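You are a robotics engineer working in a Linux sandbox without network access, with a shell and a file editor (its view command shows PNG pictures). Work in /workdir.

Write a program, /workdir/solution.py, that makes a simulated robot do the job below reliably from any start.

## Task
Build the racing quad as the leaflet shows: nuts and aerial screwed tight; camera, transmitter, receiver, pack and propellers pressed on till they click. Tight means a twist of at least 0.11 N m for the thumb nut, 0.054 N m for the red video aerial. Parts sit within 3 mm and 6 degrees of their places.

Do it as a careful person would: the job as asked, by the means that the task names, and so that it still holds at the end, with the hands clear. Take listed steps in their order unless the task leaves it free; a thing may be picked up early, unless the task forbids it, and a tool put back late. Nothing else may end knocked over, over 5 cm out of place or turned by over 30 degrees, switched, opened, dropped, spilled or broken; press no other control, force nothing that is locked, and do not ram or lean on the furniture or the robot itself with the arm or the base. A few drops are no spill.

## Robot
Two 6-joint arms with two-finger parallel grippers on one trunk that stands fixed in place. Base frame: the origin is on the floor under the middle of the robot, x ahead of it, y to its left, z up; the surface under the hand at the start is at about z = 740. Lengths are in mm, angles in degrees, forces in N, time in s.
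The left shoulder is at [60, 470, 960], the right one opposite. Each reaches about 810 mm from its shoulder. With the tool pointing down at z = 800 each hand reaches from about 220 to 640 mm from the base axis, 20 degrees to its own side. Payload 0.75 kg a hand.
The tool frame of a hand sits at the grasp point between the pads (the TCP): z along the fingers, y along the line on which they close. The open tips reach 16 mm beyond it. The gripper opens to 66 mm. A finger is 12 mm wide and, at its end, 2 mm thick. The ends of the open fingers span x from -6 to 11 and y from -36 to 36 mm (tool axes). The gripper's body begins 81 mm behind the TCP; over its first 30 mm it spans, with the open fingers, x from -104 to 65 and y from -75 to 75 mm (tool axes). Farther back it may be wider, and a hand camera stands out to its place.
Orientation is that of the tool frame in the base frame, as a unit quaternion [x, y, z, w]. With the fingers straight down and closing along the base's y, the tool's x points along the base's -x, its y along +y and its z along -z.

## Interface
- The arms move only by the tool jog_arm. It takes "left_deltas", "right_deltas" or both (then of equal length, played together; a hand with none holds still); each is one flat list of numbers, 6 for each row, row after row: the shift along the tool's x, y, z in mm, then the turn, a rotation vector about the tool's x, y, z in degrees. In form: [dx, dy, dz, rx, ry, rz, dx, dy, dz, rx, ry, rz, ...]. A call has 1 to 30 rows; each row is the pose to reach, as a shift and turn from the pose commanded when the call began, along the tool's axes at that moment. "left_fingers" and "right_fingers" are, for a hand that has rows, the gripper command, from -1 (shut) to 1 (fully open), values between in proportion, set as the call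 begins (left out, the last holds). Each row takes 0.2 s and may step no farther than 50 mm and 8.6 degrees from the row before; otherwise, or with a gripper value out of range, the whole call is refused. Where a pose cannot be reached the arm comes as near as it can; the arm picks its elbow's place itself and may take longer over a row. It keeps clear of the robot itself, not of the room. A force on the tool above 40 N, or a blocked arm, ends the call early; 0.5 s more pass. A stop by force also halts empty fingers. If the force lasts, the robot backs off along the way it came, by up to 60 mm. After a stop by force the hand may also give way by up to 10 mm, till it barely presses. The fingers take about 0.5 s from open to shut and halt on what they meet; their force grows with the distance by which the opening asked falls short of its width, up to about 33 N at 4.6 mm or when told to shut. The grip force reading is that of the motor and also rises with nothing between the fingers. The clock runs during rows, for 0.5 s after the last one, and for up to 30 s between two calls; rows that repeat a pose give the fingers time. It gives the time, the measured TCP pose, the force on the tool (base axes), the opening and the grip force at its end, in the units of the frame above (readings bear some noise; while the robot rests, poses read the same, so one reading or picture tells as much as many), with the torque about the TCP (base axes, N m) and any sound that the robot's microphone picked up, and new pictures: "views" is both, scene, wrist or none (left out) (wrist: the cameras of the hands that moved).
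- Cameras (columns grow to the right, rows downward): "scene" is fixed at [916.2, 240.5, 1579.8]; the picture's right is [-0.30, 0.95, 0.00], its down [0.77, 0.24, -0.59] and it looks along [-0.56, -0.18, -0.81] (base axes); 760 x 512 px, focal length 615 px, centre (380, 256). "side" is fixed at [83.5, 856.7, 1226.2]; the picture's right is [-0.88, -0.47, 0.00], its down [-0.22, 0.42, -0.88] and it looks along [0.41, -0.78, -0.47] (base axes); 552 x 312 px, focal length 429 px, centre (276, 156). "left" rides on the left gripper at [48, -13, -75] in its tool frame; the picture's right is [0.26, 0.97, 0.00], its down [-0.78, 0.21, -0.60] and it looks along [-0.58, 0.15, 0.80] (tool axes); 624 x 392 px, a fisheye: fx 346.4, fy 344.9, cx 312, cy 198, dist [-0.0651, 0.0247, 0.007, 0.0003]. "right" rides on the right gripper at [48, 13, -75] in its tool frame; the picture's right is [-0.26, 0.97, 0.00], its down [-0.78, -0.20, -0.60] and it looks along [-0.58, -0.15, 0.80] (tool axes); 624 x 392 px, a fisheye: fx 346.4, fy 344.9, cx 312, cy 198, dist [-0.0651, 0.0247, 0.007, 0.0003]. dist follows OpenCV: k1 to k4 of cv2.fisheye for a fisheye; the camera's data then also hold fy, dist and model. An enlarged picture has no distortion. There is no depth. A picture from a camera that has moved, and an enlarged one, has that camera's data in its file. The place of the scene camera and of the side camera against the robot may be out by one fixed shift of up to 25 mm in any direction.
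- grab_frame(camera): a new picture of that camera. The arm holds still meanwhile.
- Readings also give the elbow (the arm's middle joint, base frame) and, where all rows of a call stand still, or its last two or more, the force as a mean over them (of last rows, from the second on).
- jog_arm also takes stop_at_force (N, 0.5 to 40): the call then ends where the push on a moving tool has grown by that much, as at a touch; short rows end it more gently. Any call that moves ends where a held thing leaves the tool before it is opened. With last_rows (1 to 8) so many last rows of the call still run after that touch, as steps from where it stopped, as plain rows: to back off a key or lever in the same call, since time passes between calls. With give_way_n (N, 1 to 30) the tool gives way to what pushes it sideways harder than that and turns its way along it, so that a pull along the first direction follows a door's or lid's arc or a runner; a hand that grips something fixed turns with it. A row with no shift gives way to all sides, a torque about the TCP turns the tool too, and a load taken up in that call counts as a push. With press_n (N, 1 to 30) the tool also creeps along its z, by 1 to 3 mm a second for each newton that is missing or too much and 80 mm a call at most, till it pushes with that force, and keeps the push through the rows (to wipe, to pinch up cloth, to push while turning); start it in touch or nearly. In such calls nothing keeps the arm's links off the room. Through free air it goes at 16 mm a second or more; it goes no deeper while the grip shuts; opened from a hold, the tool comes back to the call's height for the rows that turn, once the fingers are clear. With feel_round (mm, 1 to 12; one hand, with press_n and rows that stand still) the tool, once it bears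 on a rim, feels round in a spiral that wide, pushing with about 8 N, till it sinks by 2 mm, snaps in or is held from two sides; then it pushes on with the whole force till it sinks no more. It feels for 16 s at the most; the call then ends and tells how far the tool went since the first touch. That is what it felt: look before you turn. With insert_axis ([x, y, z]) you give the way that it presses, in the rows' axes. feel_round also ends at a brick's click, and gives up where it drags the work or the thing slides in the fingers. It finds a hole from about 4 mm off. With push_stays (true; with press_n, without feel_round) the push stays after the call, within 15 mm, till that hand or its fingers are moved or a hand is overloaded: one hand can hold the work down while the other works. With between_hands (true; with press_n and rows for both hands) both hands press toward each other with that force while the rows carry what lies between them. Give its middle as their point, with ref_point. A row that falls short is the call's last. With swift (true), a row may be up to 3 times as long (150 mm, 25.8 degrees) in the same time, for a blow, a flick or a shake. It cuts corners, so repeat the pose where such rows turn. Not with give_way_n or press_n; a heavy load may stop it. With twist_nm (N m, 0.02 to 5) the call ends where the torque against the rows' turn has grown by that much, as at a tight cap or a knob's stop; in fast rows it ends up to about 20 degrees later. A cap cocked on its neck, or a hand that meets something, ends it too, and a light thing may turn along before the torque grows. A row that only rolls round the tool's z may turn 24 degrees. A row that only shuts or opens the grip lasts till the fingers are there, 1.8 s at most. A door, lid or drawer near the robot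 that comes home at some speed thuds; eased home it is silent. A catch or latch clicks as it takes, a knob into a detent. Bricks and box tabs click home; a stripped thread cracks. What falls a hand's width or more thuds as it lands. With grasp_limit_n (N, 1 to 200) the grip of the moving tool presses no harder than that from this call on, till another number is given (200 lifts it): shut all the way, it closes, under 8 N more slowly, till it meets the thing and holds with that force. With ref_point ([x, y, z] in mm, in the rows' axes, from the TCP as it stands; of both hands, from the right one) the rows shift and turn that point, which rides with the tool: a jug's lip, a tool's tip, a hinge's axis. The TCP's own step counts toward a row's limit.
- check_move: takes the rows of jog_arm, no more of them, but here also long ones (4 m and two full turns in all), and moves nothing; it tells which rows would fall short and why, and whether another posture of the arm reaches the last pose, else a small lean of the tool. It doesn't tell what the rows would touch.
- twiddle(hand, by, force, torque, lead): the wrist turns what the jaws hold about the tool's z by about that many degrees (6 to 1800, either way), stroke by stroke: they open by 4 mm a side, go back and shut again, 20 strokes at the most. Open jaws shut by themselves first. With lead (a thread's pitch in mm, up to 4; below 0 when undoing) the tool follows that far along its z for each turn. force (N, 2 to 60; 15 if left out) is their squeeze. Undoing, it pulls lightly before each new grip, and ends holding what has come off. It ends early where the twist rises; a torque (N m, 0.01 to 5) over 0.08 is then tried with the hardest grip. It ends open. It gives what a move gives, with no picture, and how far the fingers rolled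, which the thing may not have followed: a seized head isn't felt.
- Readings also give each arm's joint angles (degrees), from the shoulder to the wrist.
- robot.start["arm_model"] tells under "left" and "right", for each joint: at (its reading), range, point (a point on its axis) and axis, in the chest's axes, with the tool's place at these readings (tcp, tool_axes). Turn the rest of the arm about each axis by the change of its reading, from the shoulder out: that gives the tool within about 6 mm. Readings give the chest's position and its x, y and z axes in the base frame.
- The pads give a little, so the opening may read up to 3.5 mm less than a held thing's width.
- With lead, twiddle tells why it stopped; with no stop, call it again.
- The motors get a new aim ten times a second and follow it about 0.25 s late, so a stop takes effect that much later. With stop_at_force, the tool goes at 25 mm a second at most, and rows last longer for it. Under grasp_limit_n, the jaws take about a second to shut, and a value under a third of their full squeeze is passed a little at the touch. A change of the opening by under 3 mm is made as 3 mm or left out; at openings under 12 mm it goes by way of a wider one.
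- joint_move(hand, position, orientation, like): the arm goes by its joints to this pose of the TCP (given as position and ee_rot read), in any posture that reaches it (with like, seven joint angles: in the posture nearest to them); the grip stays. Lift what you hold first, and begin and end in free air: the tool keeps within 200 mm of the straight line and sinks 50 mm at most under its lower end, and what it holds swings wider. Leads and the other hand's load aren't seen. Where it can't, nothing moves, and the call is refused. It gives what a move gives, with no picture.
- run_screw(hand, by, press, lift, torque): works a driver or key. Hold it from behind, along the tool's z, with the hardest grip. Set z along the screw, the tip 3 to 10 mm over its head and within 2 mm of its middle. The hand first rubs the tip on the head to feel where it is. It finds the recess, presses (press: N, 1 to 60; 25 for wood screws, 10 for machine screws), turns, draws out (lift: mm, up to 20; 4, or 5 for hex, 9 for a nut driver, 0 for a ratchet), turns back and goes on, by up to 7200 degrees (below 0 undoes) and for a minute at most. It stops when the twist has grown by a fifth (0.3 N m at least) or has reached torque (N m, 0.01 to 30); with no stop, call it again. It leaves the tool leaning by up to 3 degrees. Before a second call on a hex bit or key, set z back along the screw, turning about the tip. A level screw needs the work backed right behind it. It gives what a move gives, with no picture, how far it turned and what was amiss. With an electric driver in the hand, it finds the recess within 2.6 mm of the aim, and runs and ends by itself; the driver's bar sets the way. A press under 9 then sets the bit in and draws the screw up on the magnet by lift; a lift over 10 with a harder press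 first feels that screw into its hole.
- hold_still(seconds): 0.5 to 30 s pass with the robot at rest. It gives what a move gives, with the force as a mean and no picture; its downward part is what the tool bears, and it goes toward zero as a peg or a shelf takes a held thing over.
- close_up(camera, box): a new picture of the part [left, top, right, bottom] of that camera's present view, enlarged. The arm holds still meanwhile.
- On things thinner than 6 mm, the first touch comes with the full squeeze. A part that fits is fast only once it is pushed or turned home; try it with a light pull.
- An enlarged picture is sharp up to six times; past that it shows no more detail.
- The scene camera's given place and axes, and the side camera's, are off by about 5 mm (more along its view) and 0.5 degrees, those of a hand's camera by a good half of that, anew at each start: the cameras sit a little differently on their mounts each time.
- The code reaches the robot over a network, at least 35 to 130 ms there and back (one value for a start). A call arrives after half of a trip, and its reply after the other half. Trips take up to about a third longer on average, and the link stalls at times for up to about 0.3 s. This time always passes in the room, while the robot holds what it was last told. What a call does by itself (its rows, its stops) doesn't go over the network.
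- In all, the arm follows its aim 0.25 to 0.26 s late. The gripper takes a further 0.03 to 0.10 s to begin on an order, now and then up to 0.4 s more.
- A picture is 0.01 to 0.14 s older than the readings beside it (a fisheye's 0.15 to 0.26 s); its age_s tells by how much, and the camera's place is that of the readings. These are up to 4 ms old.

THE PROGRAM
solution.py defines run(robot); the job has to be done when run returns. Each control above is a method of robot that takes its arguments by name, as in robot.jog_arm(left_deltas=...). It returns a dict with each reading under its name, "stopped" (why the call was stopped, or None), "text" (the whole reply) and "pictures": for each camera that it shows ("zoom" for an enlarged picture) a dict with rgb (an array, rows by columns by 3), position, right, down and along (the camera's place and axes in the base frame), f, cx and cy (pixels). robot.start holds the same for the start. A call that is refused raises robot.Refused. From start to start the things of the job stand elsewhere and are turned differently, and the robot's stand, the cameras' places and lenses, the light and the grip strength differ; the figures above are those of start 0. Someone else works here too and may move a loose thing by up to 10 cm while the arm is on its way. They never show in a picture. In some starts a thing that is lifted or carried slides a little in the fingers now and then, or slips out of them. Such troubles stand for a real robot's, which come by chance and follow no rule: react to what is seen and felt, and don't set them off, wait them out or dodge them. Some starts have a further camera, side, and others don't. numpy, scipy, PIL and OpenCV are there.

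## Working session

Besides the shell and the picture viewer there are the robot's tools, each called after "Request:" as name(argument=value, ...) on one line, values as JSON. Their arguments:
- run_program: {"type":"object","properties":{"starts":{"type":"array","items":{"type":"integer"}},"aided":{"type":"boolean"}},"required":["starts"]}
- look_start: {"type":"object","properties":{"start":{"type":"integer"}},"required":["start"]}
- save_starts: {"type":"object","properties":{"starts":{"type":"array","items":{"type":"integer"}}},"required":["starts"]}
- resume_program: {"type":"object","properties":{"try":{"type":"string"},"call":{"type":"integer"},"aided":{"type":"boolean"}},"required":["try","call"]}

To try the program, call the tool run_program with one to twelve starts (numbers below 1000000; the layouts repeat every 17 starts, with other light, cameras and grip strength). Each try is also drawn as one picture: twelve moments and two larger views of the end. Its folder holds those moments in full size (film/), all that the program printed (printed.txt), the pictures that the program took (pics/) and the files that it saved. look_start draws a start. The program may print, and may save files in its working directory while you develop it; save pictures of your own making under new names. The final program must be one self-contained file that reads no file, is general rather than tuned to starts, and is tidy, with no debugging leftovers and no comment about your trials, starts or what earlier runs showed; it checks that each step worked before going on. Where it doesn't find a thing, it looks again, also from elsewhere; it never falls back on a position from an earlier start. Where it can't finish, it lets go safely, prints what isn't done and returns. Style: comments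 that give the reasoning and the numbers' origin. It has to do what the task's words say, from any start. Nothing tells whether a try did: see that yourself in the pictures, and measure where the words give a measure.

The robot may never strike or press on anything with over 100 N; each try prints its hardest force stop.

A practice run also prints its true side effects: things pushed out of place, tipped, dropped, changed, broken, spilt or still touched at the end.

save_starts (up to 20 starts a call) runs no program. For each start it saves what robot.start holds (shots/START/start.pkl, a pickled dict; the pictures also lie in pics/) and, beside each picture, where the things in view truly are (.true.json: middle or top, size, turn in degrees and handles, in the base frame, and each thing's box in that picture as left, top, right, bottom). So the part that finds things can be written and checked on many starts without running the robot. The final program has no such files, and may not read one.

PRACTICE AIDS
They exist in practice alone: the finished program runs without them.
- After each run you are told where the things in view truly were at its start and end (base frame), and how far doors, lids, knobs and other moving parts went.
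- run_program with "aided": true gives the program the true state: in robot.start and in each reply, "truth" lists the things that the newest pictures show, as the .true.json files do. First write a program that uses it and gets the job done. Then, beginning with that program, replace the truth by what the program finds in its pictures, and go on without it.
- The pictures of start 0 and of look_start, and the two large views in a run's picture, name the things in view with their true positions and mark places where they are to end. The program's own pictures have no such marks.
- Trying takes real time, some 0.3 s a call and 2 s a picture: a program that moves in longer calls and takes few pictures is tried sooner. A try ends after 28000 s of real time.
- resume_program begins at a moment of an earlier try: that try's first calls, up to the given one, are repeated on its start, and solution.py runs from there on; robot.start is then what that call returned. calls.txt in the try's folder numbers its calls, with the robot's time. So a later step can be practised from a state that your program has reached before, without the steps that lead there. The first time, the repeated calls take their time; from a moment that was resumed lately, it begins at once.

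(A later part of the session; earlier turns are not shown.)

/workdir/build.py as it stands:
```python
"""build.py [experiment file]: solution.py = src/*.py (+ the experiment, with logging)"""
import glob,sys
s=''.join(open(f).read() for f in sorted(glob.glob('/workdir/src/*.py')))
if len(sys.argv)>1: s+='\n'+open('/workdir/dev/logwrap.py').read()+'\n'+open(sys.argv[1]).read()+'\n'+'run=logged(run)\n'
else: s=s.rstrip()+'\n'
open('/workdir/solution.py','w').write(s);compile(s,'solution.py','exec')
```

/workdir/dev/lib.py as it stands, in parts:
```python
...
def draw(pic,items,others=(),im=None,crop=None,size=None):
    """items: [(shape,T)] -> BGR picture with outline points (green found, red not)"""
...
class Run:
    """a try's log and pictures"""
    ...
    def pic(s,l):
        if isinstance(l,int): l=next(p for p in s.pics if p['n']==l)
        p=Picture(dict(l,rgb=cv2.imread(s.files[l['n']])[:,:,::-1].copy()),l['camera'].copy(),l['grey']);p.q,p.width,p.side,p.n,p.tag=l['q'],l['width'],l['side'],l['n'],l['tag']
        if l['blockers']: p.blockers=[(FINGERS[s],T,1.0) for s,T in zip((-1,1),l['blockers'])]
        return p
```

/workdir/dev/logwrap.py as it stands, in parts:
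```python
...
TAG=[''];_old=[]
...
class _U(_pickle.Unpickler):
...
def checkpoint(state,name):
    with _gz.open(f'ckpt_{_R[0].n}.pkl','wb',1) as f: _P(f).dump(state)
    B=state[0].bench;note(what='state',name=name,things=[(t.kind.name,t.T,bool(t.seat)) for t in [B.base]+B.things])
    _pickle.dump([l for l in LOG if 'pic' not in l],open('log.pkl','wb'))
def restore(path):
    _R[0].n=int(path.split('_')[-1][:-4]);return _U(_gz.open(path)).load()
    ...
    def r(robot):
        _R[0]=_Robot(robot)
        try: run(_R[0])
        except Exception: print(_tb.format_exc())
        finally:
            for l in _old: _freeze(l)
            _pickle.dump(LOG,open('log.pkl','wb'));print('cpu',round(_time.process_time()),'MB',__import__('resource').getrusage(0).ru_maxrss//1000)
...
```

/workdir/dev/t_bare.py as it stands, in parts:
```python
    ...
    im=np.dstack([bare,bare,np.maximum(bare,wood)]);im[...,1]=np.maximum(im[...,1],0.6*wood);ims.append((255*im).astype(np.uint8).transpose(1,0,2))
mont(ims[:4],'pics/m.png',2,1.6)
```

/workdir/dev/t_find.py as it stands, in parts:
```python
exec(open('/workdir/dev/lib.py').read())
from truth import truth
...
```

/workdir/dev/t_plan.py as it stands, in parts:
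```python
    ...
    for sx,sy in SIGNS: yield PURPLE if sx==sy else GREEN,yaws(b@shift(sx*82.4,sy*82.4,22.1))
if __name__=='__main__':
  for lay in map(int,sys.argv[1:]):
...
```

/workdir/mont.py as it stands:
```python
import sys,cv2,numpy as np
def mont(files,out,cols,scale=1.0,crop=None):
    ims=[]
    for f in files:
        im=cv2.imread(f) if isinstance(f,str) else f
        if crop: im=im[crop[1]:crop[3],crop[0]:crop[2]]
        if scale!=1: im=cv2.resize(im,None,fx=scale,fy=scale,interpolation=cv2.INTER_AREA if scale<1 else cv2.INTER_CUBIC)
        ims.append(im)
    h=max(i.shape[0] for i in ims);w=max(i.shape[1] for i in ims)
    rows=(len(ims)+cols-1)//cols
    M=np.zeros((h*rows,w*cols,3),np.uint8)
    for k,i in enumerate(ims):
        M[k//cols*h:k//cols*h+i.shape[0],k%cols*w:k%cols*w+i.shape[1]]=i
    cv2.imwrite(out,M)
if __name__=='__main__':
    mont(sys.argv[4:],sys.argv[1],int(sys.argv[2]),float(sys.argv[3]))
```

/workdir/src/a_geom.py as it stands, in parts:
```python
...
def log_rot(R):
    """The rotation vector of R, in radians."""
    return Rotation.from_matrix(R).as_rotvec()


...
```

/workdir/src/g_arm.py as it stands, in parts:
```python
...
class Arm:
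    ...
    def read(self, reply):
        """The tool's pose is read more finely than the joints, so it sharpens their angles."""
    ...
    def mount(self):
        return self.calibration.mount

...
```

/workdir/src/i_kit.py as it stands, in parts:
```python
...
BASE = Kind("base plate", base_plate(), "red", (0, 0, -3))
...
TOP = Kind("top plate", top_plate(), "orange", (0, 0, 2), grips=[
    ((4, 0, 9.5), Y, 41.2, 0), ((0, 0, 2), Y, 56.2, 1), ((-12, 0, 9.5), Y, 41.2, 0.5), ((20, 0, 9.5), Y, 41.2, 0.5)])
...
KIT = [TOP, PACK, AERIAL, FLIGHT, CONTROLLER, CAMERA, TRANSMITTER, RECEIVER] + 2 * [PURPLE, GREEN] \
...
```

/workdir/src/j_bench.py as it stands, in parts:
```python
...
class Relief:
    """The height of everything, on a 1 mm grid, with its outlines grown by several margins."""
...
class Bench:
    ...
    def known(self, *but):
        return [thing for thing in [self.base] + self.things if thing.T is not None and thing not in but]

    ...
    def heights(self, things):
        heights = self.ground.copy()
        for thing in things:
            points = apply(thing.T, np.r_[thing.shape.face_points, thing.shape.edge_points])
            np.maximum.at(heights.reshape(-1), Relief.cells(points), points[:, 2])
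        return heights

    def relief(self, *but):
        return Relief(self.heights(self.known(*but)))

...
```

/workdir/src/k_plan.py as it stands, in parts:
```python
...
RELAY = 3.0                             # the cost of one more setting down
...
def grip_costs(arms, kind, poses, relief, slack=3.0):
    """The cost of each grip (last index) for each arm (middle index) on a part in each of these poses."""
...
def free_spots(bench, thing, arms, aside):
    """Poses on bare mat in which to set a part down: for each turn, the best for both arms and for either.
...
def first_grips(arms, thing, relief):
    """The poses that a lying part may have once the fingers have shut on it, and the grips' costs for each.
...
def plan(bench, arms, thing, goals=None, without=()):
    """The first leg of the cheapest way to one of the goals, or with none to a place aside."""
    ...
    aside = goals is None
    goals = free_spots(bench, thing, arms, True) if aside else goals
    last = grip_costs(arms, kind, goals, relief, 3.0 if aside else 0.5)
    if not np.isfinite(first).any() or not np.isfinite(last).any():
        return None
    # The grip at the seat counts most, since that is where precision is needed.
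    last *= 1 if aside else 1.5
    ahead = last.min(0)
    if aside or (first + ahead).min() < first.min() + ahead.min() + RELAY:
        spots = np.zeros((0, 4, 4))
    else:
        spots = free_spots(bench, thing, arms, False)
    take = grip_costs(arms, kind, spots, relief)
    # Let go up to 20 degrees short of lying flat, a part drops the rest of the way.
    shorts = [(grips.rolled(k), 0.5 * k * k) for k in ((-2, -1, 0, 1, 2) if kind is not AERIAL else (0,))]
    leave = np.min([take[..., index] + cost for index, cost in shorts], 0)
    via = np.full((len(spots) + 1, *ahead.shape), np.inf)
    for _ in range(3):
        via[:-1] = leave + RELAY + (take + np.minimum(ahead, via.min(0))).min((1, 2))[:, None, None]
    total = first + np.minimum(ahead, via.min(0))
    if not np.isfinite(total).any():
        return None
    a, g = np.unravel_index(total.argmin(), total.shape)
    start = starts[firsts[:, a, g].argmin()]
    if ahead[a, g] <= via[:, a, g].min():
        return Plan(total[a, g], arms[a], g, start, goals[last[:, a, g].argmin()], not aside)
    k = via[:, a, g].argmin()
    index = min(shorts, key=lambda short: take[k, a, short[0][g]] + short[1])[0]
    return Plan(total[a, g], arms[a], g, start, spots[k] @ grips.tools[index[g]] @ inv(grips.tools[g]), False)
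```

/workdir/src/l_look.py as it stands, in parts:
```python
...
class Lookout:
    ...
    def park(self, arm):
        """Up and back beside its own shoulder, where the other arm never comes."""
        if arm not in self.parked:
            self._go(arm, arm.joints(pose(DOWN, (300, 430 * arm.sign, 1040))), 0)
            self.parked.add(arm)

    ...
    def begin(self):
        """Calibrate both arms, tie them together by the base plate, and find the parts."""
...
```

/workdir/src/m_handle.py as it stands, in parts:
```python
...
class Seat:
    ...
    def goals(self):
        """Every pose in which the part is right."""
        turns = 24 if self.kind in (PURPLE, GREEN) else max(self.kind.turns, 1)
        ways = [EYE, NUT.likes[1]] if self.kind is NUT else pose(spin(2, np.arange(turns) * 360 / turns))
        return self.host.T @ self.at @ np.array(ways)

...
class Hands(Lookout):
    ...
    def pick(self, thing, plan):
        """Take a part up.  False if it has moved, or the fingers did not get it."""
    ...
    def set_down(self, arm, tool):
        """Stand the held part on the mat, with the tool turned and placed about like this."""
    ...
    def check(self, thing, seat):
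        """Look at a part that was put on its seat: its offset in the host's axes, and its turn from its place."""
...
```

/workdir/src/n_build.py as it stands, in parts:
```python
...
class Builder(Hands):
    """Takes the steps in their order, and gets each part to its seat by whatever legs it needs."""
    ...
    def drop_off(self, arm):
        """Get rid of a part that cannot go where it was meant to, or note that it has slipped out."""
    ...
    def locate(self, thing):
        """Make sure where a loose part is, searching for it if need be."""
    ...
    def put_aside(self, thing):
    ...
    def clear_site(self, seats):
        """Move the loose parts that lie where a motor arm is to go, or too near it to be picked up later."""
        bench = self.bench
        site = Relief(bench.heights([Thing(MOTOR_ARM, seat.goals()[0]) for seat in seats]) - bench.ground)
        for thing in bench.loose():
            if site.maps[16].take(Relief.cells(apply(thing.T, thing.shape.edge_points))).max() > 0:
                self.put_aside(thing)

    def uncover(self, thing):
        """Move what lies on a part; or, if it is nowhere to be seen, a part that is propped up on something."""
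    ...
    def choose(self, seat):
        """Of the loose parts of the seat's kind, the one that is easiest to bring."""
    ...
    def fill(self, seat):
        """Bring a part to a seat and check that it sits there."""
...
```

```bash
cd /workdir && cat src/m_handle.py src/n_build.py
```

```text
# ============================================================================
# Taking parts up, setting them down and putting them on their seats.
# ============================================================================
class Seat:
    """Where a part goes on its host, and how it is fixed there: 'lay', 'click' or 'screw'.

    'entry' is how far above its place the part first meets its pins or guides;
    'keys' are the points of its foot that have to meet them.
    """

    def __init__(self, name, kind, host, at, entry, way, keys=((0, 0, 0),)):
        self.name, self.kind, self.host, self.at = name, kind, host, at
        self.entry, self.way, self.keys = entry, way, np.array(keys, float)
        self.part = None

    def goals(self):
        """Every pose in which the part is right."""
        turns = 24 if self.kind in (PURPLE, GREEN) else max(self.kind.turns, 1)
        ways = [EYE, NUT.likes[1]] if self.kind is NUT else pose(spin(2, np.arange(turns) * 360 / turns))
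        return self.host.T @ self.at @ np.array(ways)

    def misses(self, T, goal):
        """How far each key is from its place, in the host's axes; a round part's turn does not count."""
        return (apply(T, self.keys) - apply(goal, self.keys)) @ self.host.T[:3, :3]


class Hands(Lookout):
    """The skills of the hands."""

    def holding(self, arm):
        """The pads give, so the opening reads up to 3.5 mm less than the part is wide."""
        return -4.6 < arm.width - arm.held_width < 3

    def weigh(self, arm, picture, doubt=1.0):
        """Measure how the held part sits in the hand.  False if the picture does not show it there."""
        thing, tool = arm.held, picture.camera @ inv(arm.mount)
        others = nearby(thing.shape, tool @ arm.in_hand, self.bench.others(thing))

        def fitted(in_hand, scale):
            T = tool @ in_hand
            # The pads fix it across the fingers; along them it may slide, and it may turn between them.
            covariance = np.linalg.inv(belief(np.array([1, 2, 1]) * scale, np.array([0.8, 0.3, 0.8]) * scale, tool[:3, :3]))
            prior = np.linalg.inv(widened(covariance, apply(T, thing.shape.centre) - apply(tool, PAD)))
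            return fit(thing.shape, T, [picture], prior, min(2.5 * scale, 6), others, 900)

        found = fitted(arm.in_hand, doubt)
        if found.quality < 0.5:
            slid = [about(PAD, rot(Y, turn)) @ shift(x, 0, z) @ arm.in_hand for turn, x, z in (
                (0, 0, 0), (12, 0, 0), (-12, 0, 0), (0, 0, 4), (0, 4, 0), (0, -4, 0))]
            found = max([found] + [fitted(T, 2.5) for T in slid], key=lambda one: one.quality)
        if found.quality > 0.3:
            arm.in_hand = inv(tool) @ found.T
        note(what='weigh', q=found.quality, n=picture.n, T=found.T, kind=thing.kind.name, in_hand=arm.in_hand)
        return found.quality > 0.3

    def snap_held(self, arm, seat=None, doubt=1.0, free=True):
        """A picture of the held part, and of its seat if it is near."""
        T, shape = arm.tool @ arm.in_hand, arm.held.shape
        middle = apply(T, shape.centre if seat is None else (shape.centre + seat.keys[0]) / 2)
        picture = self.snap(arm, middle, max(shape.radius + 15, 60), seat and seat.host, free)
        return self.holding(arm) and self.weigh(arm, picture, doubt)

    def release(self, arm):
        """Open, no wider than there is room, and go straight up."""
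        thing = arm.held
        thing.T = arm.tool @ arm.in_hand
        arm.fingers(self.bench.relief(thing).opening(arm.tool, max(arm.held_width, arm.width), 1.5))
        arm.held = None
        arm.rise(40)

    def pick(self, thing, plan):
        """Take a part up.  False if it has moved, or the fingers did not get it."""
        arm, grips = plan.arm, thing.kind.grips
        width, grip = grips.widths[plan.grip], grips.tools[plan.grip]
        tool = plan.start @ grip
        opening = self.bench.relief(thing).opening(tool, width + 0.6 * turn_of(inv(thing.T) @ plan.start), 3)
        if not self.travel(arm, arm.above(tool, PAD), opening):
            return False
        seen = self.snap(arm, thing.centre, max(thing.shape.radius + 15, 60), thing).host
        note(what='hover', q=seen.quality, off=gap(seen.T, thing.T))
        if seen.quality < 0.3:
            return False
        if not arm.settle(tool, PAD, 0.9, 3):
            thing.failed.append(grip)
            arm.rise(40)
            return False
        arm.held, arm.held_width = thing, width
        arm.in_hand = inv(arm.tool) @ plan.start
        arm.in_hand[1, 3] = inv(grip)[1, 3]
        arm.fingers(0)
        note(what='grip', width=arm.width, expected=width)
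        if not self.holding(arm):
            thing.failed.append(grip)
            arm.fingers(opening)
            arm.held = None
            arm.rise(40)
            return False
        self.bench.vacate(thing)
        arm.rise(35)
        self.snap_held(arm, doubt=2)
        return True

    def set_down(self, arm, tool):
        """Stand the held part on the mat, with the tool turned and placed about like this."""
        thing = arm.held
        for last in (False, True):
            T = shift(0, 0, MAT + 0.2 - apply(tool @ arm.in_hand, thing.shape.vertices)[:, 2].min()) @ tool
            T = shift(0, 0, max(0.3 - self.bench.relief(thing).finger_room(T[None], np.array([arm.width]))[0][0], 0)) @ T
            if last:
                arm.settle(T, PAD, 1.2, 1)
            elif not self.travel(arm, arm.above(T, PAD)) or not self.snap_held(arm):
                return False
        self.release(arm)
        thing.T = thing.kind.settled(thing.T, MAT)
        return True

    def aim(self, arm, seat, goal, offset):
        """Bring the held part just over its pins, checking by pictures till it is right to half a millimetre."""
        hover = shift((seat.entry + 3) * seat.host.T[:3, 2] + offset) @ goal
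        for k in range(5):
            if not arm.settle(hover @ inv(arm.in_hand), apply(arm.in_hand, seat.keys[0])) \
                    or not self.snap_held(arm, seat, 0.6):
                return False
            misses = seat.misses(arm.tool @ arm.in_hand, hover)
            note(what='aim', misses=misses, k=k)
            if np.linalg.norm(misses[:, :2], axis=1).max() < 0.55 + 0.12 * k:
                break
        return True

    def height(self, arm, seat, goal):
        """How far the held part's highest key is above its place."""
        return seat.misses(arm.tool @ arm.in_hand, goal)[:, 2].max()

    def engage(self, arm, seat, goal):
        """Get the held part onto its pins.  After a miss it tries again, a little to one side."""
        up = seat.host.T[:3, 2]
        depth = min(seat.entry, 6)
        start = shift((seat.entry + 3) * up) @ goal @ inv(arm.in_hand)
        if not self.travel(arm, arm.above(start, apply(arm.in_hand, seat.keys[0]))) or not self.snap_held(arm, seat):
            return False
        for attempt in range(6):
            offset = rot(Z, 137 * attempt) @ X * 0.35 * np.sqrt(max(attempt - 1, 0))
            if not self.aim(arm, seat, goal, offset):
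                return False
            arm.creep(-up * (self.height(arm, seat, goal) - seat.entry + depth))
            by_reading = self.height(arm, seat, goal)
            if not self.snap_held(arm, seat, 1.5, False):
                return False
            note(what='engage', misses=seat.misses(arm.tool @ arm.in_hand, goal), reading=by_reading, force=arm.force)
            if self.height(arm, seat, goal) < seat.entry - 0.45 * depth:
                return True
            arm.rise(12)
        return False

    def press(self, arm, point, forces):
        """Push straight down at a point of the tool, harder and harder, till something clicks."""
        rest, last, heard = arm.aim.copy(), 0.0, False
        for force in forces:
            heard = not arm.send([rest + arm.flex(-f * Z, point) for f in (*np.linspace(last, force, 5)[1:], force, force)])
            heard, last = "click" in arm.reply["text"], force
            note(what='press', force=force, read=arm.force, heard=heard, at=apply(arm.tool, point))
            if heard or arm.reply["stopped"]:
                break
        if not arm.reply["stopped"]:
            arm.send([rest + arm.flex(-f * Z, point) for f in np.linspace(last, 0, 4)[1:]])
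        return heard

    def mount(self, arm, seat, goal):
        """Put the held part on its seat and let go.  False if it is still in the hand, or was lost."""
        if not self.engage(arm, seat, goal):
            return False
        up, thing = seat.host.T[:3, 2], arm.held
        for push in (0.5, 2, 4):
            arm.creep(-up * (self.height(arm, seat, goal) + push), 2.5)
            self.snap_held(arm, seat, 1.5, False)
            note(what='down', misses=seat.misses(arm.tool @ arm.in_hand, goal), force=arm.force)
            if self.height(arm, seat, goal) < 1.2 or seat.way != "lay":
                break
        if seat.way == "click":
            thing.clicked = self.press(arm, PAD, (6, 12, 18, 24, 30))
        self.release(arm)
        return True

    def check(self, thing, seat):
        """Look at a part that was put on its seat: its offset in the host's axes, and its turn from its place."""
        goal = min(seat.goals(), key=lambda goal: turn_of(inv(goal) @ thing.T))
        radius = max(thing.shape.radius + 20, 70)
        pictures = self.look(thing.centre, radius, 2, max(165, 2.2 * radius), host=seat.host)
        others = nearby(thing.shape, goal, self.bench.others(thing))
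        found = max((fit(thing.shape, T, pictures, belief(3, 2), 3, others, 900) for T in (goal, thing.T)),
                    key=lambda one: one.quality)
        thing.T = found.T
        note(what='check', q=found.quality, misses=seat.misses(found.T, goal), turn=turn_of(inv(goal) @ found.T))
        return found.quality > 0.35 and np.abs(seat.misses(found.T, goal)).max() < 1.8 \
            and angle(found.T[:3, 2], goal[:3, 2]) < 4


# ============================================================================
# The leaflet's steps.
# ============================================================================
def corners(x, y):
    return [(0, 0, 0)] + [(sx * x, sy * y, 0) for sx, sy in SIGNS]


class Builder(Hands):
    """Takes the steps in their order, and gets each part to its seat by whatever legs it needs."""

    def seats(self):
        """The seats in the leaflet's order; a host is mounted before the parts that go on it."""
        base = self.bench.base
        arms = [Seat("motor arm", MOTOR_ARM, base, pose(rot(Z, heading((sx, sy))), (sx * STACK, sy * STACK, 0)),
                     27, "lay", [(0, 0, 0), (18.5, 0, 0)]) for sx, sy in SIGNS]
        top = Seat("top plate", TOP, base, shift(0, 0, POST_TOP), 12, "lay", corners(POST_X, POST_Y))
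        video = Seat("transmitter", TRANSMITTER, base, shift(TAIL_SEAT, 0, 0), 7, "click", corners(11, 12))
        return arms + [
            Seat("speed controller", CONTROLLER, base, shift(0, 0, 5), 22, "lay", corners(STACK, STACK)),
            Seat("flight controller", FLIGHT, base, shift(0, 0, 14), 13, "lay", corners(STACK, STACK)),
            video, Seat("camera", CAMERA, base, shift(NOSE_SEAT, 0, 0), 6, "click", corners(9.5, 9.5)), top]

    def drop_off(self, arm):
        """Get rid of a part that cannot go where it was meant to, or note that it has slipped out."""
        thing = arm.held
        if self.holding(arm):
            arm.rise(20)
            thing.T = arm.tool @ arm.in_hand
            spots = free_spots(self.bench, thing, self.arms, False)
            tools = spots @ inv(arm.in_hand)
            costs = awkwardness(arm, tools) + np.linalg.norm(tools[:, :3, 3] - arm.tool[:3, 3], axis=1) / 200 \
                + self.bench.relief(thing).crowding(shift(0, 0, 3) @ tools, np.full(len(tools), arm.held_width), 1)
            if np.isfinite(costs).any() and self.set_down(arm, tools[costs.argmin()]):
                return
        thing.T = arm.tool @ arm.in_hand
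        self.bench.lose(thing)
        arm.held = None
        arm.fingers(OPEN)
        arm.rise(30)

    def locate(self, thing):
        """Make sure where a loose part is, searching for it if need be."""
        for _ in range(3):
            if thing.T is None and not self.search(thing):
                return False
            if self.inspect(thing):
                return True
        return False

    def put_aside(self, thing):
        print("aside", thing.kind.name)
        for _ in range(3):
            leg = self.locate(thing) and plan(self.bench, self.arms, thing)
            if leg and self.pick(thing, leg):
                if self.set_down(leg.arm, leg.goal @ thing.kind.grips.tools[leg.grip]):
                    return True
                self.drop_off(leg.arm)
        return False

    def clear_site(self, seats):
        """Move the loose parts that lie where a motor arm is to go, or too near it to be picked up later."""
        bench = self.bench
        site = Relief(bench.heights([Thing(MOTOR_ARM, seat.goals()[0]) for seat in seats]) - bench.ground)
        for thing in bench.loose():
            if site.maps[16].take(Relief.cells(apply(thing.T, thing.shape.edge_points))).max() > 0:
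                self.put_aside(thing)

    def uncover(self, thing):
        """Move what lies on a part; or, if it is nowhere to be seen, a part that is propped up on something."""
        bench = self.bench
        for other in sorted(bench.loose(), key=lambda other: -other.shape.radius):
            if other is thing or other.kind not in (TOP, PACK, MOTOR_ARM, CONTROLLER, FLIGHT):
                continue
            if thing.T is None:
                covers = other.kind is TOP and (other.T[2, 2] < 0.9995 or not other.fresh)
            else:
                over = Relief(bench.heights([other])).maps[2]
                points = apply(thing.T, thing.shape.face_points)
                covers = (over.take(Relief.cells(points)) > points[:, 2].max()).mean() > 0.12
            if covers:
                place = other.centre
                if self.put_aside(other) and thing.T is None:
                    thing.last = place
                return

    def choose(self, seat):
        """Of the loose parts of the seat's kind, the one that is easiest to bring."""
        parts = [thing for thing in self.bench.things if thing.kind is seat.kind and not thing.seat]
        seen = [thing for thing in parts if thing.T is not None]
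        if len(seen) < 2:
            return (seen or parts)[0]
        legs = [plan(self.bench, self.arms, thing, seat.goals()) for thing in seen]
        return seen[int(np.argmin([leg.cost if leg else np.inf for leg in legs]))]

    def fill(self, seat):
        """Bring a part to a seat and check that it sits there."""
        thing, troubles = self.choose(seat), 0
        for _ in range(12):
            if troubles > 5:
                break
            self.uncover(thing)
            leg = self.locate(thing) and plan(self.bench, self.arms, thing, seat.goals())
            print(seat.name, leg and (leg.arm.side, round(leg.cost, 1), leg.direct, round(self.arms[0].reply['time_s'])))
            if not leg or not self.pick(thing, leg):
                troubles += 1
                continue
            arm, grip = leg.arm, thing.kind.grips.tools[leg.grip]
            if not (self.mount(arm, seat, leg.goal) if leg.direct else self.set_down(arm, leg.goal @ grip)):
                troubles += 1
                thing.failed.append(grip)
                self.drop_off(arm)
            elif leg.direct:
                if self.check(thing, seat):
                    thing.seat, seat.part = seat, thing
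                    return True
                troubles += 1
        return False
```

Request:
run_program(starts=[2])

```text
start 2: the program ran to its end; ended at 304 s after 126 calls; force stops 0; side effects: quad arm1 is still touched; picture: runs/016_start2/film.png
truly, at the start (base frame, mm): motor arm middle [604.0, 375.0, 761.0], turned 174.0 degrees; motor arm middle [354.0, 296.0, 768.0], turned -90.0 degrees; motor arm middle [396.0, 296.0, 768.0], turned -90.0 degrees; motor arm middle [438.0, 296.0, 768.0], turned -90.0 degrees; speed controller middle [274.0, 45.0, 751.0], turned 84.0 degrees; flight controller middle [509.0, 243.0, 753.0], turned -177.0 degrees; top plate middle [476.0, 111.0, 755.0], turned 80.0 degrees; nose camera middle [307.0, 361.0, 758.0], turned 140.0 degrees; video transmitter middle [269.0, 239.0, 751.0], turned 137.0 degrees; thumb nut middle [393.0, -155.0, 754.0], turned 70.0 degrees; thumb nut middle [287.0, -100.0, 754.0], turned 77.0 degrees; thumb nut middle [472.0, -404.0, 745.0], turned -149.0 degrees; thumb nut middle [561.0, 31.0, 754.0], turned -101.0 degrees; satellite receiver middle [398.0, 197.0, 755.0], turned -166.0 degrees; yellow race pack middle [504.0, -139.0, 762.0], turned -100.0 degrees; red video aerial middle [510.0, -270.0, 786.0], turned -90.0 degrees
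truly, at the end (base frame, mm): motor arm middle [604.0, 375.0, 761.0], turned 174.0 degrees; motor arm middle [379.0, -51.0, 797.0], turned -135.0 degrees; motor arm middle [396.0, 296.0, 768.0], turned -90.0 degrees; motor arm middle [438.0, 296.0, 768.0], turned -90.0 degrees; speed controller middle [274.0, 45.0, 751.0], turned 84.0 degrees; flight controller middle [509.0, 243.0, 753.0], turned -177.0 degrees; top plate middle [476.0, 111.0, 755.0], turned 80.0 degrees; nose camera middle [307.0, 361.0, 758.0], turned 140.0 degrees; video transmitter middle [269.0, 239.0, 751.0], turned 137.0 degrees; thumb nut middle [393.0, -155.0, 754.0], turned 70.0 degrees; thumb nut middle [287.0, -100.0, 754.0], turned 77.0 degrees; thumb nut middle [472.0, -404.0, 745.0], turned -149.0 degrees; thumb nut middle [561.0, 31.0, 754.0], turned -101.0 degrees; satellite receiver middle [398.0, 197.0, 755.0], turned -166.0 degrees; yellow race pack middle [504.0, -139.0, 762.0], turned -100.0 degrees; red video aerial middle [510.0, -270.0, 786.0], turned -90.0 degrees
missing []
aside top plate
motor arm ('left', np.float64(4.3), False, 162)
motor arm ('right', np.float64(1.0), True, 206)
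[96] STOPPED stopped in row 9 (right hand): the held thing left the tool; the commanded pose is now the
motor arm ('right', np.float64(1.6), True, 211)
Traceback (most recent call last):
  File "solution.py", line 2520, in r
    try: run(_R[0])
         ~~~^^^^^^^
  File "solution.py", line 2533, in run
    TAG[0]=s.name;ok=b.fill(s);print(s.name,'OK' if ok else 'FAILED');checkpoint((b,seats),s.name)
                     ~~~~~~^^^
  File "solution.py", line 2454, in fill
    if not (self.mount(arm, seat, leg.goal) if leg.direct else self.set_down(arm, leg.goal @ grip)):
            ~~~~~~~~~~^^^^^^^^^^^^^^^^^^^^^
  File "solution.py", line 2319, in mount
    if not self.engage(arm, seat, goal):
           ~~~~~~~~~~~^^^^^^^^^^^^^^^^^
  File "solution.py", line 2292, in engage
    if not self.aim(arm, seat, goal, offset):
           ~~~~~~~~^^^^^^^^^^^^^^^^^^^^^^^^^
  File "solution.py", line 2274, in aim
    note(what='aim', misses=misses, k=k)
    ~~~~^^^^^^^^^^^^^^^^^^^^^^^^^^^^^^^^
  File "solution.py", line 2472, in note
    LOG.append(dict(k='note',call=_R[0].n,tag=TAG[0],**k))
               ~~~~^^^^^^^^^^^^^^^^^^^^^^^^^^^^^^^^^^^^^^
TypeError: dict() got multiple values for keyword argument 'k'

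cpu 50 MB 383
```

View /workdir/runs/016_start2/film.png

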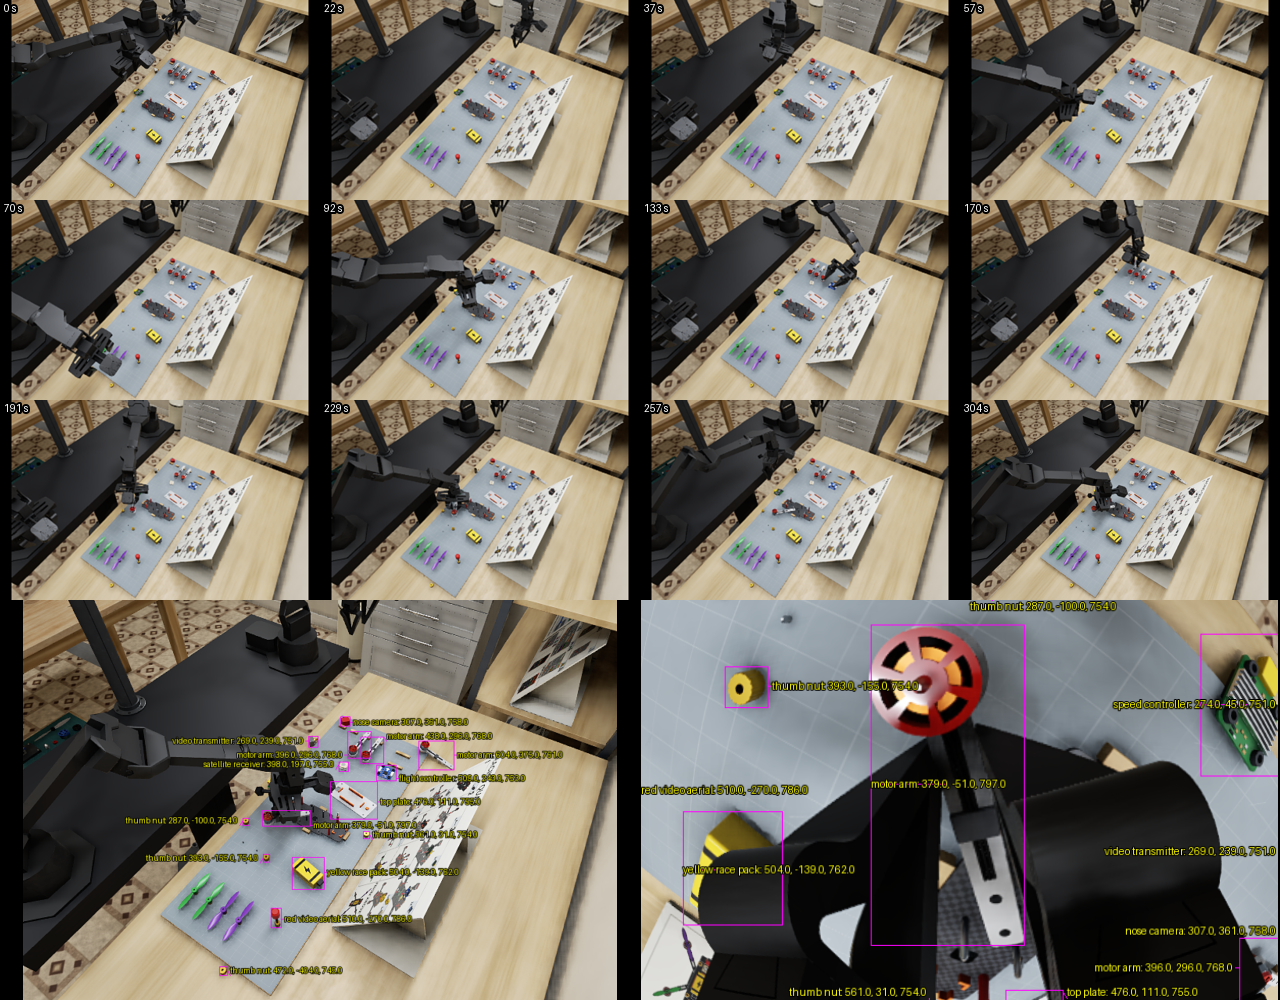

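```bash
cd /workdir && cat dev/lib.py && cat runs/016_start2/calls.txt | cut -c1-110 | sed -n 1,130p | awk 'NR>60'
```

```text
import os,sys,glob,pickle,json,time
os.environ['OMP_NUM_THREADS']='1';os.environ['OPENBLAS_NUM_THREADS']='1'
sys.path.insert(0,'/workdir');sys.path.insert(0,'/workdir/dev')
for _f in sorted(glob.glob('/workdir/src/*.py')): exec(compile(open(_f).read(),_f,'exec'))
np.set_printoptions(precision=2,suppress=True,linewidth=200)
from mont import mont
def draw(pic,items,others=(),im=None,crop=None,size=None):
    """items: [(shape,T)] -> BGR picture with outline points (green found, red not)"""
    im=pic.rgb[:,:,::-1].copy() if im is None else im;allp=[]
    for sh,T in items:
        l=outline(sh,T,pic,others,900)
        if len(l['index'])<6: continue
        w=max(.35,.9/np.median(l['scale']));o,m=edges_near(pic,l,2.5*w);s=(np.minimum(1.5*m,1)*np.exp(-.5*(o/w)**2)).max(1)
        for p,k in zip(l['pixels'],s): cv2.circle(im,(int(p[0]*16),int(p[1]*16)),7,(0,255,0) if k>.4 else (255,0,255),-1,cv2.LINE_AA,4)
        allp.append(l['pixels'])
    if crop and allp:
        P=np.concatenate(allp);c=(P.min(0)+P.max(0))/2;h=min(311,(P.max(0)-P.min(0)).max()/2+15);c=np.clip(c,h,623-h)
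        im=im[int(c[1]-h):int(c[1]+h),int(c[0]-h):int(c[0]+h)]
    if size: im=cv2.resize(im,(size,size),interpolation=cv2.INTER_AREA if im.shape[0]>size else cv2.INTER_CUBIC)
    return im
def err(A,B): return np.r_[np.degrees(log_rot(A[:3,:3]@B[:3,:3].T)),A[:3,3]-B[:3,3]]
class Run:
    """a try's log and pictures"""
    def __init__(s,name):
        s.dir=sorted(glob.glob(f'/workdir/runs/{name}*'))[0];s.L=pickle.load(open(s.dir+'/log.pkl','rb'));s.pics=[l for l in s.L if l['k']=='pic'];s.notes=[l for l in s.L if l['k']=='note']
        s.files=dict(zip([l['n'] for l in s.pics],sorted(glob.glob(s.dir+'/pics/*_zoom.png'),key=lambda f:int(f.split('/')[-1].split('_')[0]))[-len(s.pics):]));s.sends=[l for l in s.L if l['k']=='send'];s.calls=[l for l in s.L if l['k']=='call']
    def pic(s,l):
        if isinstance(l,int): l=next(p for p in s.pics if p['n']==l)
        p=Picture(dict(l,rgb=cv2.imread(s.files[l['n']])[:,:,::-1].copy()),l['camera'].copy(),l['grey']);p.q,p.width,p.side,p.n,p.tag=l['q'],l['width'],l['side'],l['n'],l['tag']
        if l['blockers']: p.blockers=[(FINGERS[s],T,1.0) for s,T in zip((-1,1),l['blockers'])]
        return p
61 157.8 s close_up
62 161.8 s jog_arm
63 161.9 s close_up
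64 169.6 s jog_arm
65 169.7 s close_up
66 172.6 s jog_arm
67 174.2 s jog_arm
68 177.0 s jog_arm
69 178.6 s jog_arm
70 181.4 s jog_arm
71 182.9 s jog_arm
72 185.1 s jog_arm
73 185.2 s close_up
74 190.8 s jog_arm
75 190.9 s close_up
76 193.8 s jog_arm
77 195.7 s jog_arm
78 198.2 s jog_arm
79 200.9 s jog_arm
80 201.0 s close_up
81 206.5 s jog_arm
82 206.6 s close_up
83 211.2 s jog_arm
84 216.8 s jog_arm
85 216.9 s close_up
86 219.8 s jog_arm
87 221.5 s jog_arm
88 224.3 s jog_arm
89 226.2 s jog_arm
90 229.0 s jog_arm
91 230.4 s jog_arm
92 232.7 s jog_arm
93 232.8 s close_up
94 238.3 s jog_arm
95 238.4 s close_up
96 240.6 s jog_arm
97 242.2 s jog_arm
98 244.5 s jog_arm
99 247.5 s jog_arm
100 247.7 s close_up
101 252.1 s jog_arm
102 252.2 s close_up
103 256.7 s jog_arm
104 256.8 s close_up
105 262.3 s jog_arm
106 262.4 s close_up
107 265.9 s jog_arm
108 266.1 s close_up
109 272.3 s jog_arm
110 272.4 s close_up
111 276.9 s jog_arm
112 277.1 s close_up
113 281.7 s jog_arm
114 281.8 s close_up
115 284.8 s jog_arm
116 286.2 s jog_arm
117 288.4 s jog_arm
118 288.5 s close_up
119 291.1 s jog_arm
120 291.1 s close_up
121 294.1 s jog_arm
122 295.9 s jog_arm
123 298.8 s jog_arm
124 300.6 s jog_arm
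125 303.4 s jog_arm
126 303.5 s close_up
```

```bash
cd /workdir && cat > dev/show.py <<'EOF'
exec(open('/workdir/dev/lib.py').read())
def notes(R,lo=0,hi=1e9,what=None):
    for n in R.notes:
        if lo<=n['call']<=hi and n['what']!='state' and (what is None or n['what'] in what):
            d={k:(np.round(v,2).tolist() if isinstance(v,(np.ndarray,float,np.floating)) else v) for k,v in n.items() if k not in('k','tag','what','T','call','in_hand','n')}
            if 'in_hand' in n: d['ih']=np.round(np.r_[np.degrees(log_rot(n['in_hand'][:3,:3])),n['in_hand'][:3,3]],1).tolist()
            if 'misses' in d and len(d['misses'])>2: m=n['misses'];d['misses']=np.round(np.r_[m[0],np.abs(m).max(0)],2).tolist()
            print(n['call'],n['what'],' '.join(f'{k}={v}' for k,v in d.items()).replace(', ',' '))
KINDS={k.name:k for k in KIT+[BASE]}
def overlay(R,n,size=400,crop=False,plain=False):
    p=R.pic(n);l=next(l for l in R.pics if l['n']==n);items=[]
    for m in R.notes:
        if m.get('n')==n and 'T' in m: items.append((KINDS[m['kind']].shape,m['T']))
    im=draw(p,[] if plain else items,size=size,crop=crop);cv2.putText(im,str(n),(4,16),0,.55,(0,255,255),2);return im
def sheet(R,ns,cols=3,size=400,**k): mont([overlay(R,n,size,**k) for n in ns],'pics/m.png',cols,1)
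if __name__=='__main__':
    R=Run(sys.argv[1]);a=sys.argv[2:]
    if a and a[0]=='p': sheet(R,[int(x) for x in a[1:]],min(3,len(a)-1),420 if len(a)>3 else 624)
    elif a and a[0]=='r': sheet(R,[int(x) for x in a[1:]],min(3,len(a)-1),420 if len(a)>3 else 624,plain=True)
    else: notes(R,*[int(x) for x in a[:2]],what=a[2].split(',') if len(a)>2 else None)
EOF
python3 dev/show.py 016; python3 - <<'EOF'
exec(open('/workdir/dev/lib.py').read())
R=Run('016')
for c in R.calls:
    if 89<=c['n']<=98 and c['name']=='jog_arm': r=c['r'];print(c['n'],r['right_grip_width'],r['right_grip_force'],r['right_position'],r['stopped'])
print(R.calls[95]['r']['text'])
EOF
python3 dev/show.py 016 p 73 75 93 95 118 126
```

```text
65 hover q=0.77 off=[0.0 -0.0 -0.0 0.1 -0.18 0.26]
71 grip width=11.9 expected=13.1
73 weigh q=0.71 kind=motor arm ih=[0.4 -179.8 2.3 39.2 0.6 14.8]
75 weigh q=0.71 kind=motor arm ih=[0.1 -177.6 2.0 39.3 0.5 13.6]
85 hover q=0.8 off=[-0.0 -0.0 -0.0 0.23 0.14 0.01]
91 grip width=11.9 expected=13.1
93 weigh q=0.76 kind=motor arm ih=[179.3 0.6 -15.3 -58.0 -0.7 25.4]
95 weigh q=0.75 kind=motor arm ih=[-179.3 -0.5 15.3 -57.9 -0.7 25.3]
114 hover q=0.72 off=[-0.0 0.0 -0.0 -0.05 -0.14 0.09]
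116 grip width=11.7 expected=13.1
118 weigh q=0.66 kind=motor arm ih=[-178.7 -0.1 -15.6 -69.1 -0.3 1.5]
120 weigh q=0.65 kind=motor arm ih=[-178.7 -0.1 -15.5 -69.1 -0.3 1.6]
126 weigh q=0.66 kind=motor arm ih=[-178.6 -0.1 -15.6 -69.1 -0.3 1.4]
89 23.0 0.0 [333.6, -59.8, 795.7] None
90 23.0 0.0 [334.5, -60.9, 769.0] None
91 11.9 33.0 [334.5, -61.2, 768.8] None
92 11.9 32.8 [334.9, -60.1, 803.6] None
94 11.9 33.4 [375.7, -59.9, 828.3] None
96 0.0 25.6 [376.7, -62.2, 802.2] stopped in row 9 (right hand): the held thing left the tool; the commanded pose is now the measured one
97 66.1 0.1 [376.3, -62.6, 801.9] None
98 66.1 0.0 [376.5, -62.6, 831.0] None
time_s: 240.6
left_position: [292.2, 432.1, 1036.3]
left_ee_rot: [0.014, 1.0, 0.011, -0.012]
left_ft_force: [0.6, 0.4, 0.4]
left_torque: [0.02, 0.02, -0.03]
left_grip_width: 66.1
left_grip_force: 0.1
left_joint angles: [10.0, -22.2, 0.0, 116.9, -0.9, 87.0, 8.4]
left_elbow: [1.8, 479.9, 1260.1]
right_position: [376.7, -62.2, 802.2]
right_ee_rot: [-0.393, 0.917, 0.019, 0.064]
right_ft_force: [0.7, -0.6, 1.5]
right_torque: [-0.05, 0.01, 0.03]
right_grip_width: 0.0
right_grip_force: 25.6
right_joint angles: [52.8, 38.8, 0.0, 82.6, -2.2, 51.2, 7.6]
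right_elbow: [202.1, -283.1, 1156.9]
right joints allow a turn about the tool's z of: [160.0, -180.0]
chest position: [-0.2, 0.0, 960.1]
chest axes: [[1.0, 0.0, 0.0], [0.0, 1.0, 0.0], [0.0, 0.0, 1.0]]
stopped in row 9 (right hand): the held thing left the tool; the commanded pose is now the measured one
```

View /workdir/pics/m.png

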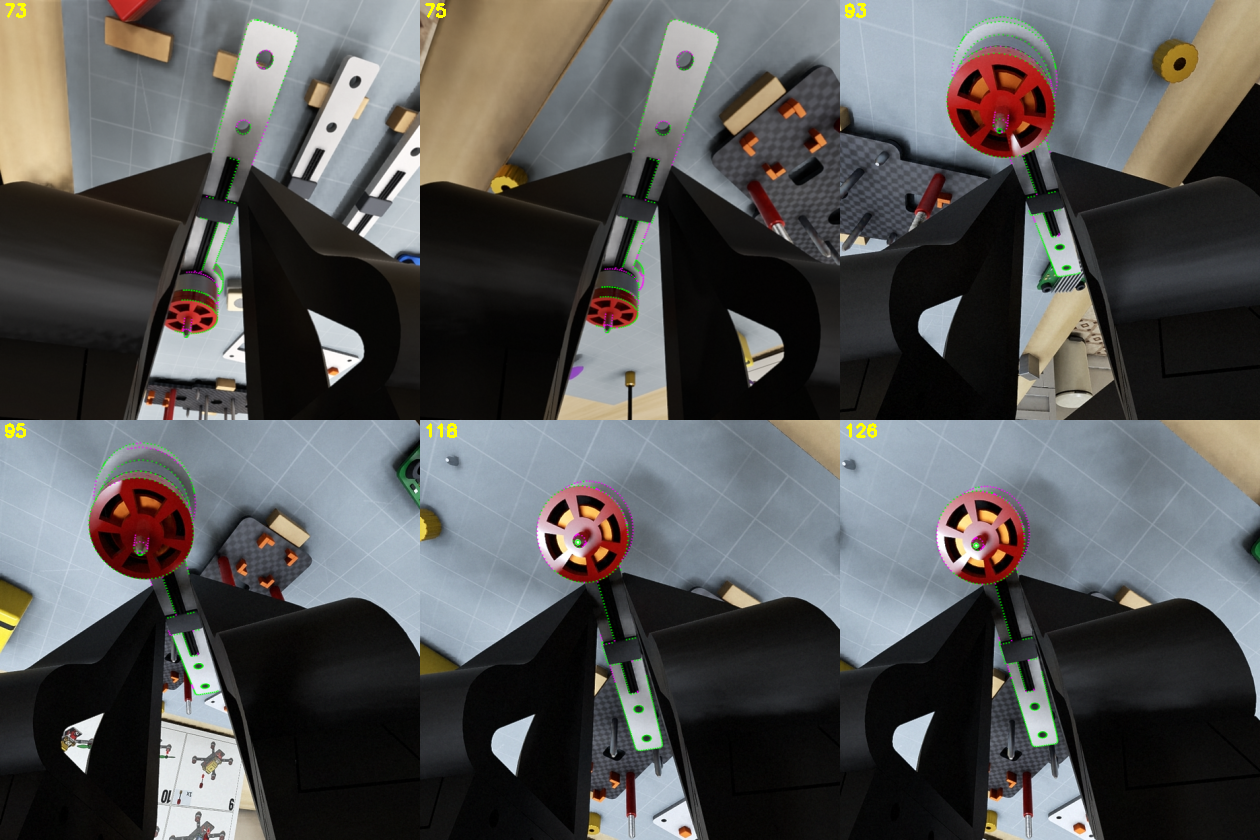

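```bash
cd /workdir && sed -i "s/note(what='aim', misses=misses, k=k)/note(what='aim', misses=misses, tries=k)/" src/m_handle.py && cat > dev/ck.py <<'EOF'
exec(open('/workdir/dev/show.py').read().split("if __name__")[0])
exec(open('/workdir/dev/logwrap.py').read())
class _Dummy: n=0
_R[0]=_Dummy()
def load(run,k=-1):
    fs=sorted(glob.glob(f'/workdir/runs/{run}*/ckpt_*.pkl'),key=lambda f:int(f.split('_')[-1][:-4]))
    f=fs[k] if k<20 else next(f for f in fs if f.endswith(f'_{k}.pkl'));print(f);return restore(f)
def mapim(bench):
    h=bench.heights(bench.known());im=np.dstack([np.clip((h-735)*5,0,255)]*3).astype(np.uint8);im[...,1]+=(bench.bare*50).astype(np.uint8)*(im[...,1]<200)
    m=(bench.middle-Relief.LOW).astype(int);return np.ascontiguousarray(im[m[0]-220:m[0]+200,max(m[1]-480,0):m[1]+480])
EOF
cat > /tmp/t.py <<'EOF'
exec(open('/workdir/dev/ck.py').read())
b,seats=load('016',0);B=b.bench
t=next(t for t in B.things if t.kind is TOP);print(t.T)
cv2.imwrite('pics/m.png',mapim(B))
rel=B.relief(t);s,f=first_grips(b.arms,t,rel);print(f.min((0,2)))
g=free_spots(B,t,b.arms,True);print(len(g),len(free_spots(B,t,b.arms,False)))
if len(g): print(grip_costs(b.arms,TOP,g,rel).min((0,2)))
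EOF
python3 /tmp/t.py
```

```text
/workdir/runs/016_start2/ckpt_46.pkl
[[ -0.99  -0.17   0.   486.45]
 [  0.17  -0.99  -0.   111.48]
 [  0.    -0.     1.   749.  ]
 [  0.     0.     0.     1.  ]]
[0.07  inf]
13 41
[ inf 0.07]
```

View /workdir/pics/m.png

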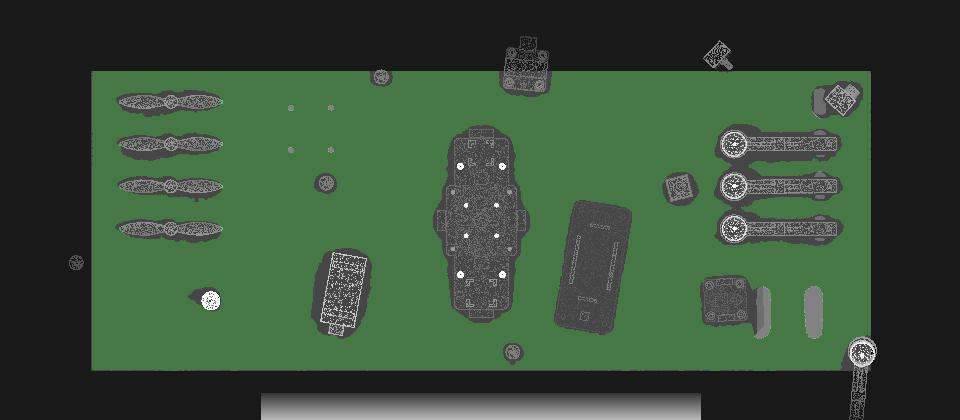

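```bash
cd /workdir && python3 - <<'EOF'
import re
def sub(f,a,b):
    s=open(f).read();assert s.count(a)==1,(f,a,s.count(a));open(f,'w').write(s.replace(a,b))
sub('src/k_plan.py',"if aside or (first + ahead).min() < first.min() + ahead.min() + RELAY:","if (first + ahead).min() < first.min() + ahead.min() + RELAY:")
sub('src/k_plan.py',"goals[last[:, a, g].argmin()], not aside)","goals[last[:, a, g].argmin()], True)")
s=open('src/n_build.py').read()
a=s.index("    def put_aside(self, thing):");b=s.index("    def clear_site(")
s=s[:a]+'''    def bring(self, thing, seat=None):
        """Take a part to a seat and check that it sits there, or with no seat to a place aside."""
        troubles = 0
        for _ in range(14):
            if troubles > 5:
                break
            if seat:
                self.uncover(thing)
            leg = self.locate(thing) and plan(self.bench, self.arms, thing, seat and seat.goals())
            print(thing.kind.name, bool(seat), leg and (leg.arm.side, round(float(leg.cost), 1), leg.direct), self.arms[0].robot.n)
            if not leg or not self.pick(thing, leg):
                troubles += 1
                continue
            arm, grip, onto = leg.arm, thing.kind.grips.tools[leg.grip], seat and leg.direct
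            if not (self.mount(arm, seat, leg.goal) if onto else self.set_down(arm, leg.goal @ grip)):
                troubles += 1
                thing.failed.append(grip)
                self.drop_off(arm)
            elif onto and not self.check(thing, seat):
                troubles += 1
            elif leg.direct:
                if seat:
                    thing.seat, seat.part = seat, thing
                return True
        return False

'''+s[b:]
s=s.replace("self.put_aside(thing)","self.bring(thing)").replace("self.put_aside(other)","self.bring(other)")
a=s.index("    def fill(self, seat):")
s=s[:a].rstrip()+"\n\n\n"
open('src/n_build.py','w').write(s)
EOF
cat > exp/e16.py <<'EOF'
def run(robot):
    b=Builder(robot);TAG[0]='begin'
    if not b.begin(): return print('no begin')
    print('missing',[t.kind.name for t in b.bench.things if t.T is None])
    seats=b.seats();checkpoint((b,seats),'begin');TAG[0]='clear';b.clear_site(seats[:4])
    for s in seats:
        TAG[0]=s.name;ok=b.bring(b.choose(s),s);print(s.name,'OK' if ok else 'FAILED');checkpoint((b,seats),s.name)
        if not ok: break
    for a in b.arms: b.park(a)
EOF
python3 build.py exp/e16.py
```

```text
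(no output)
```

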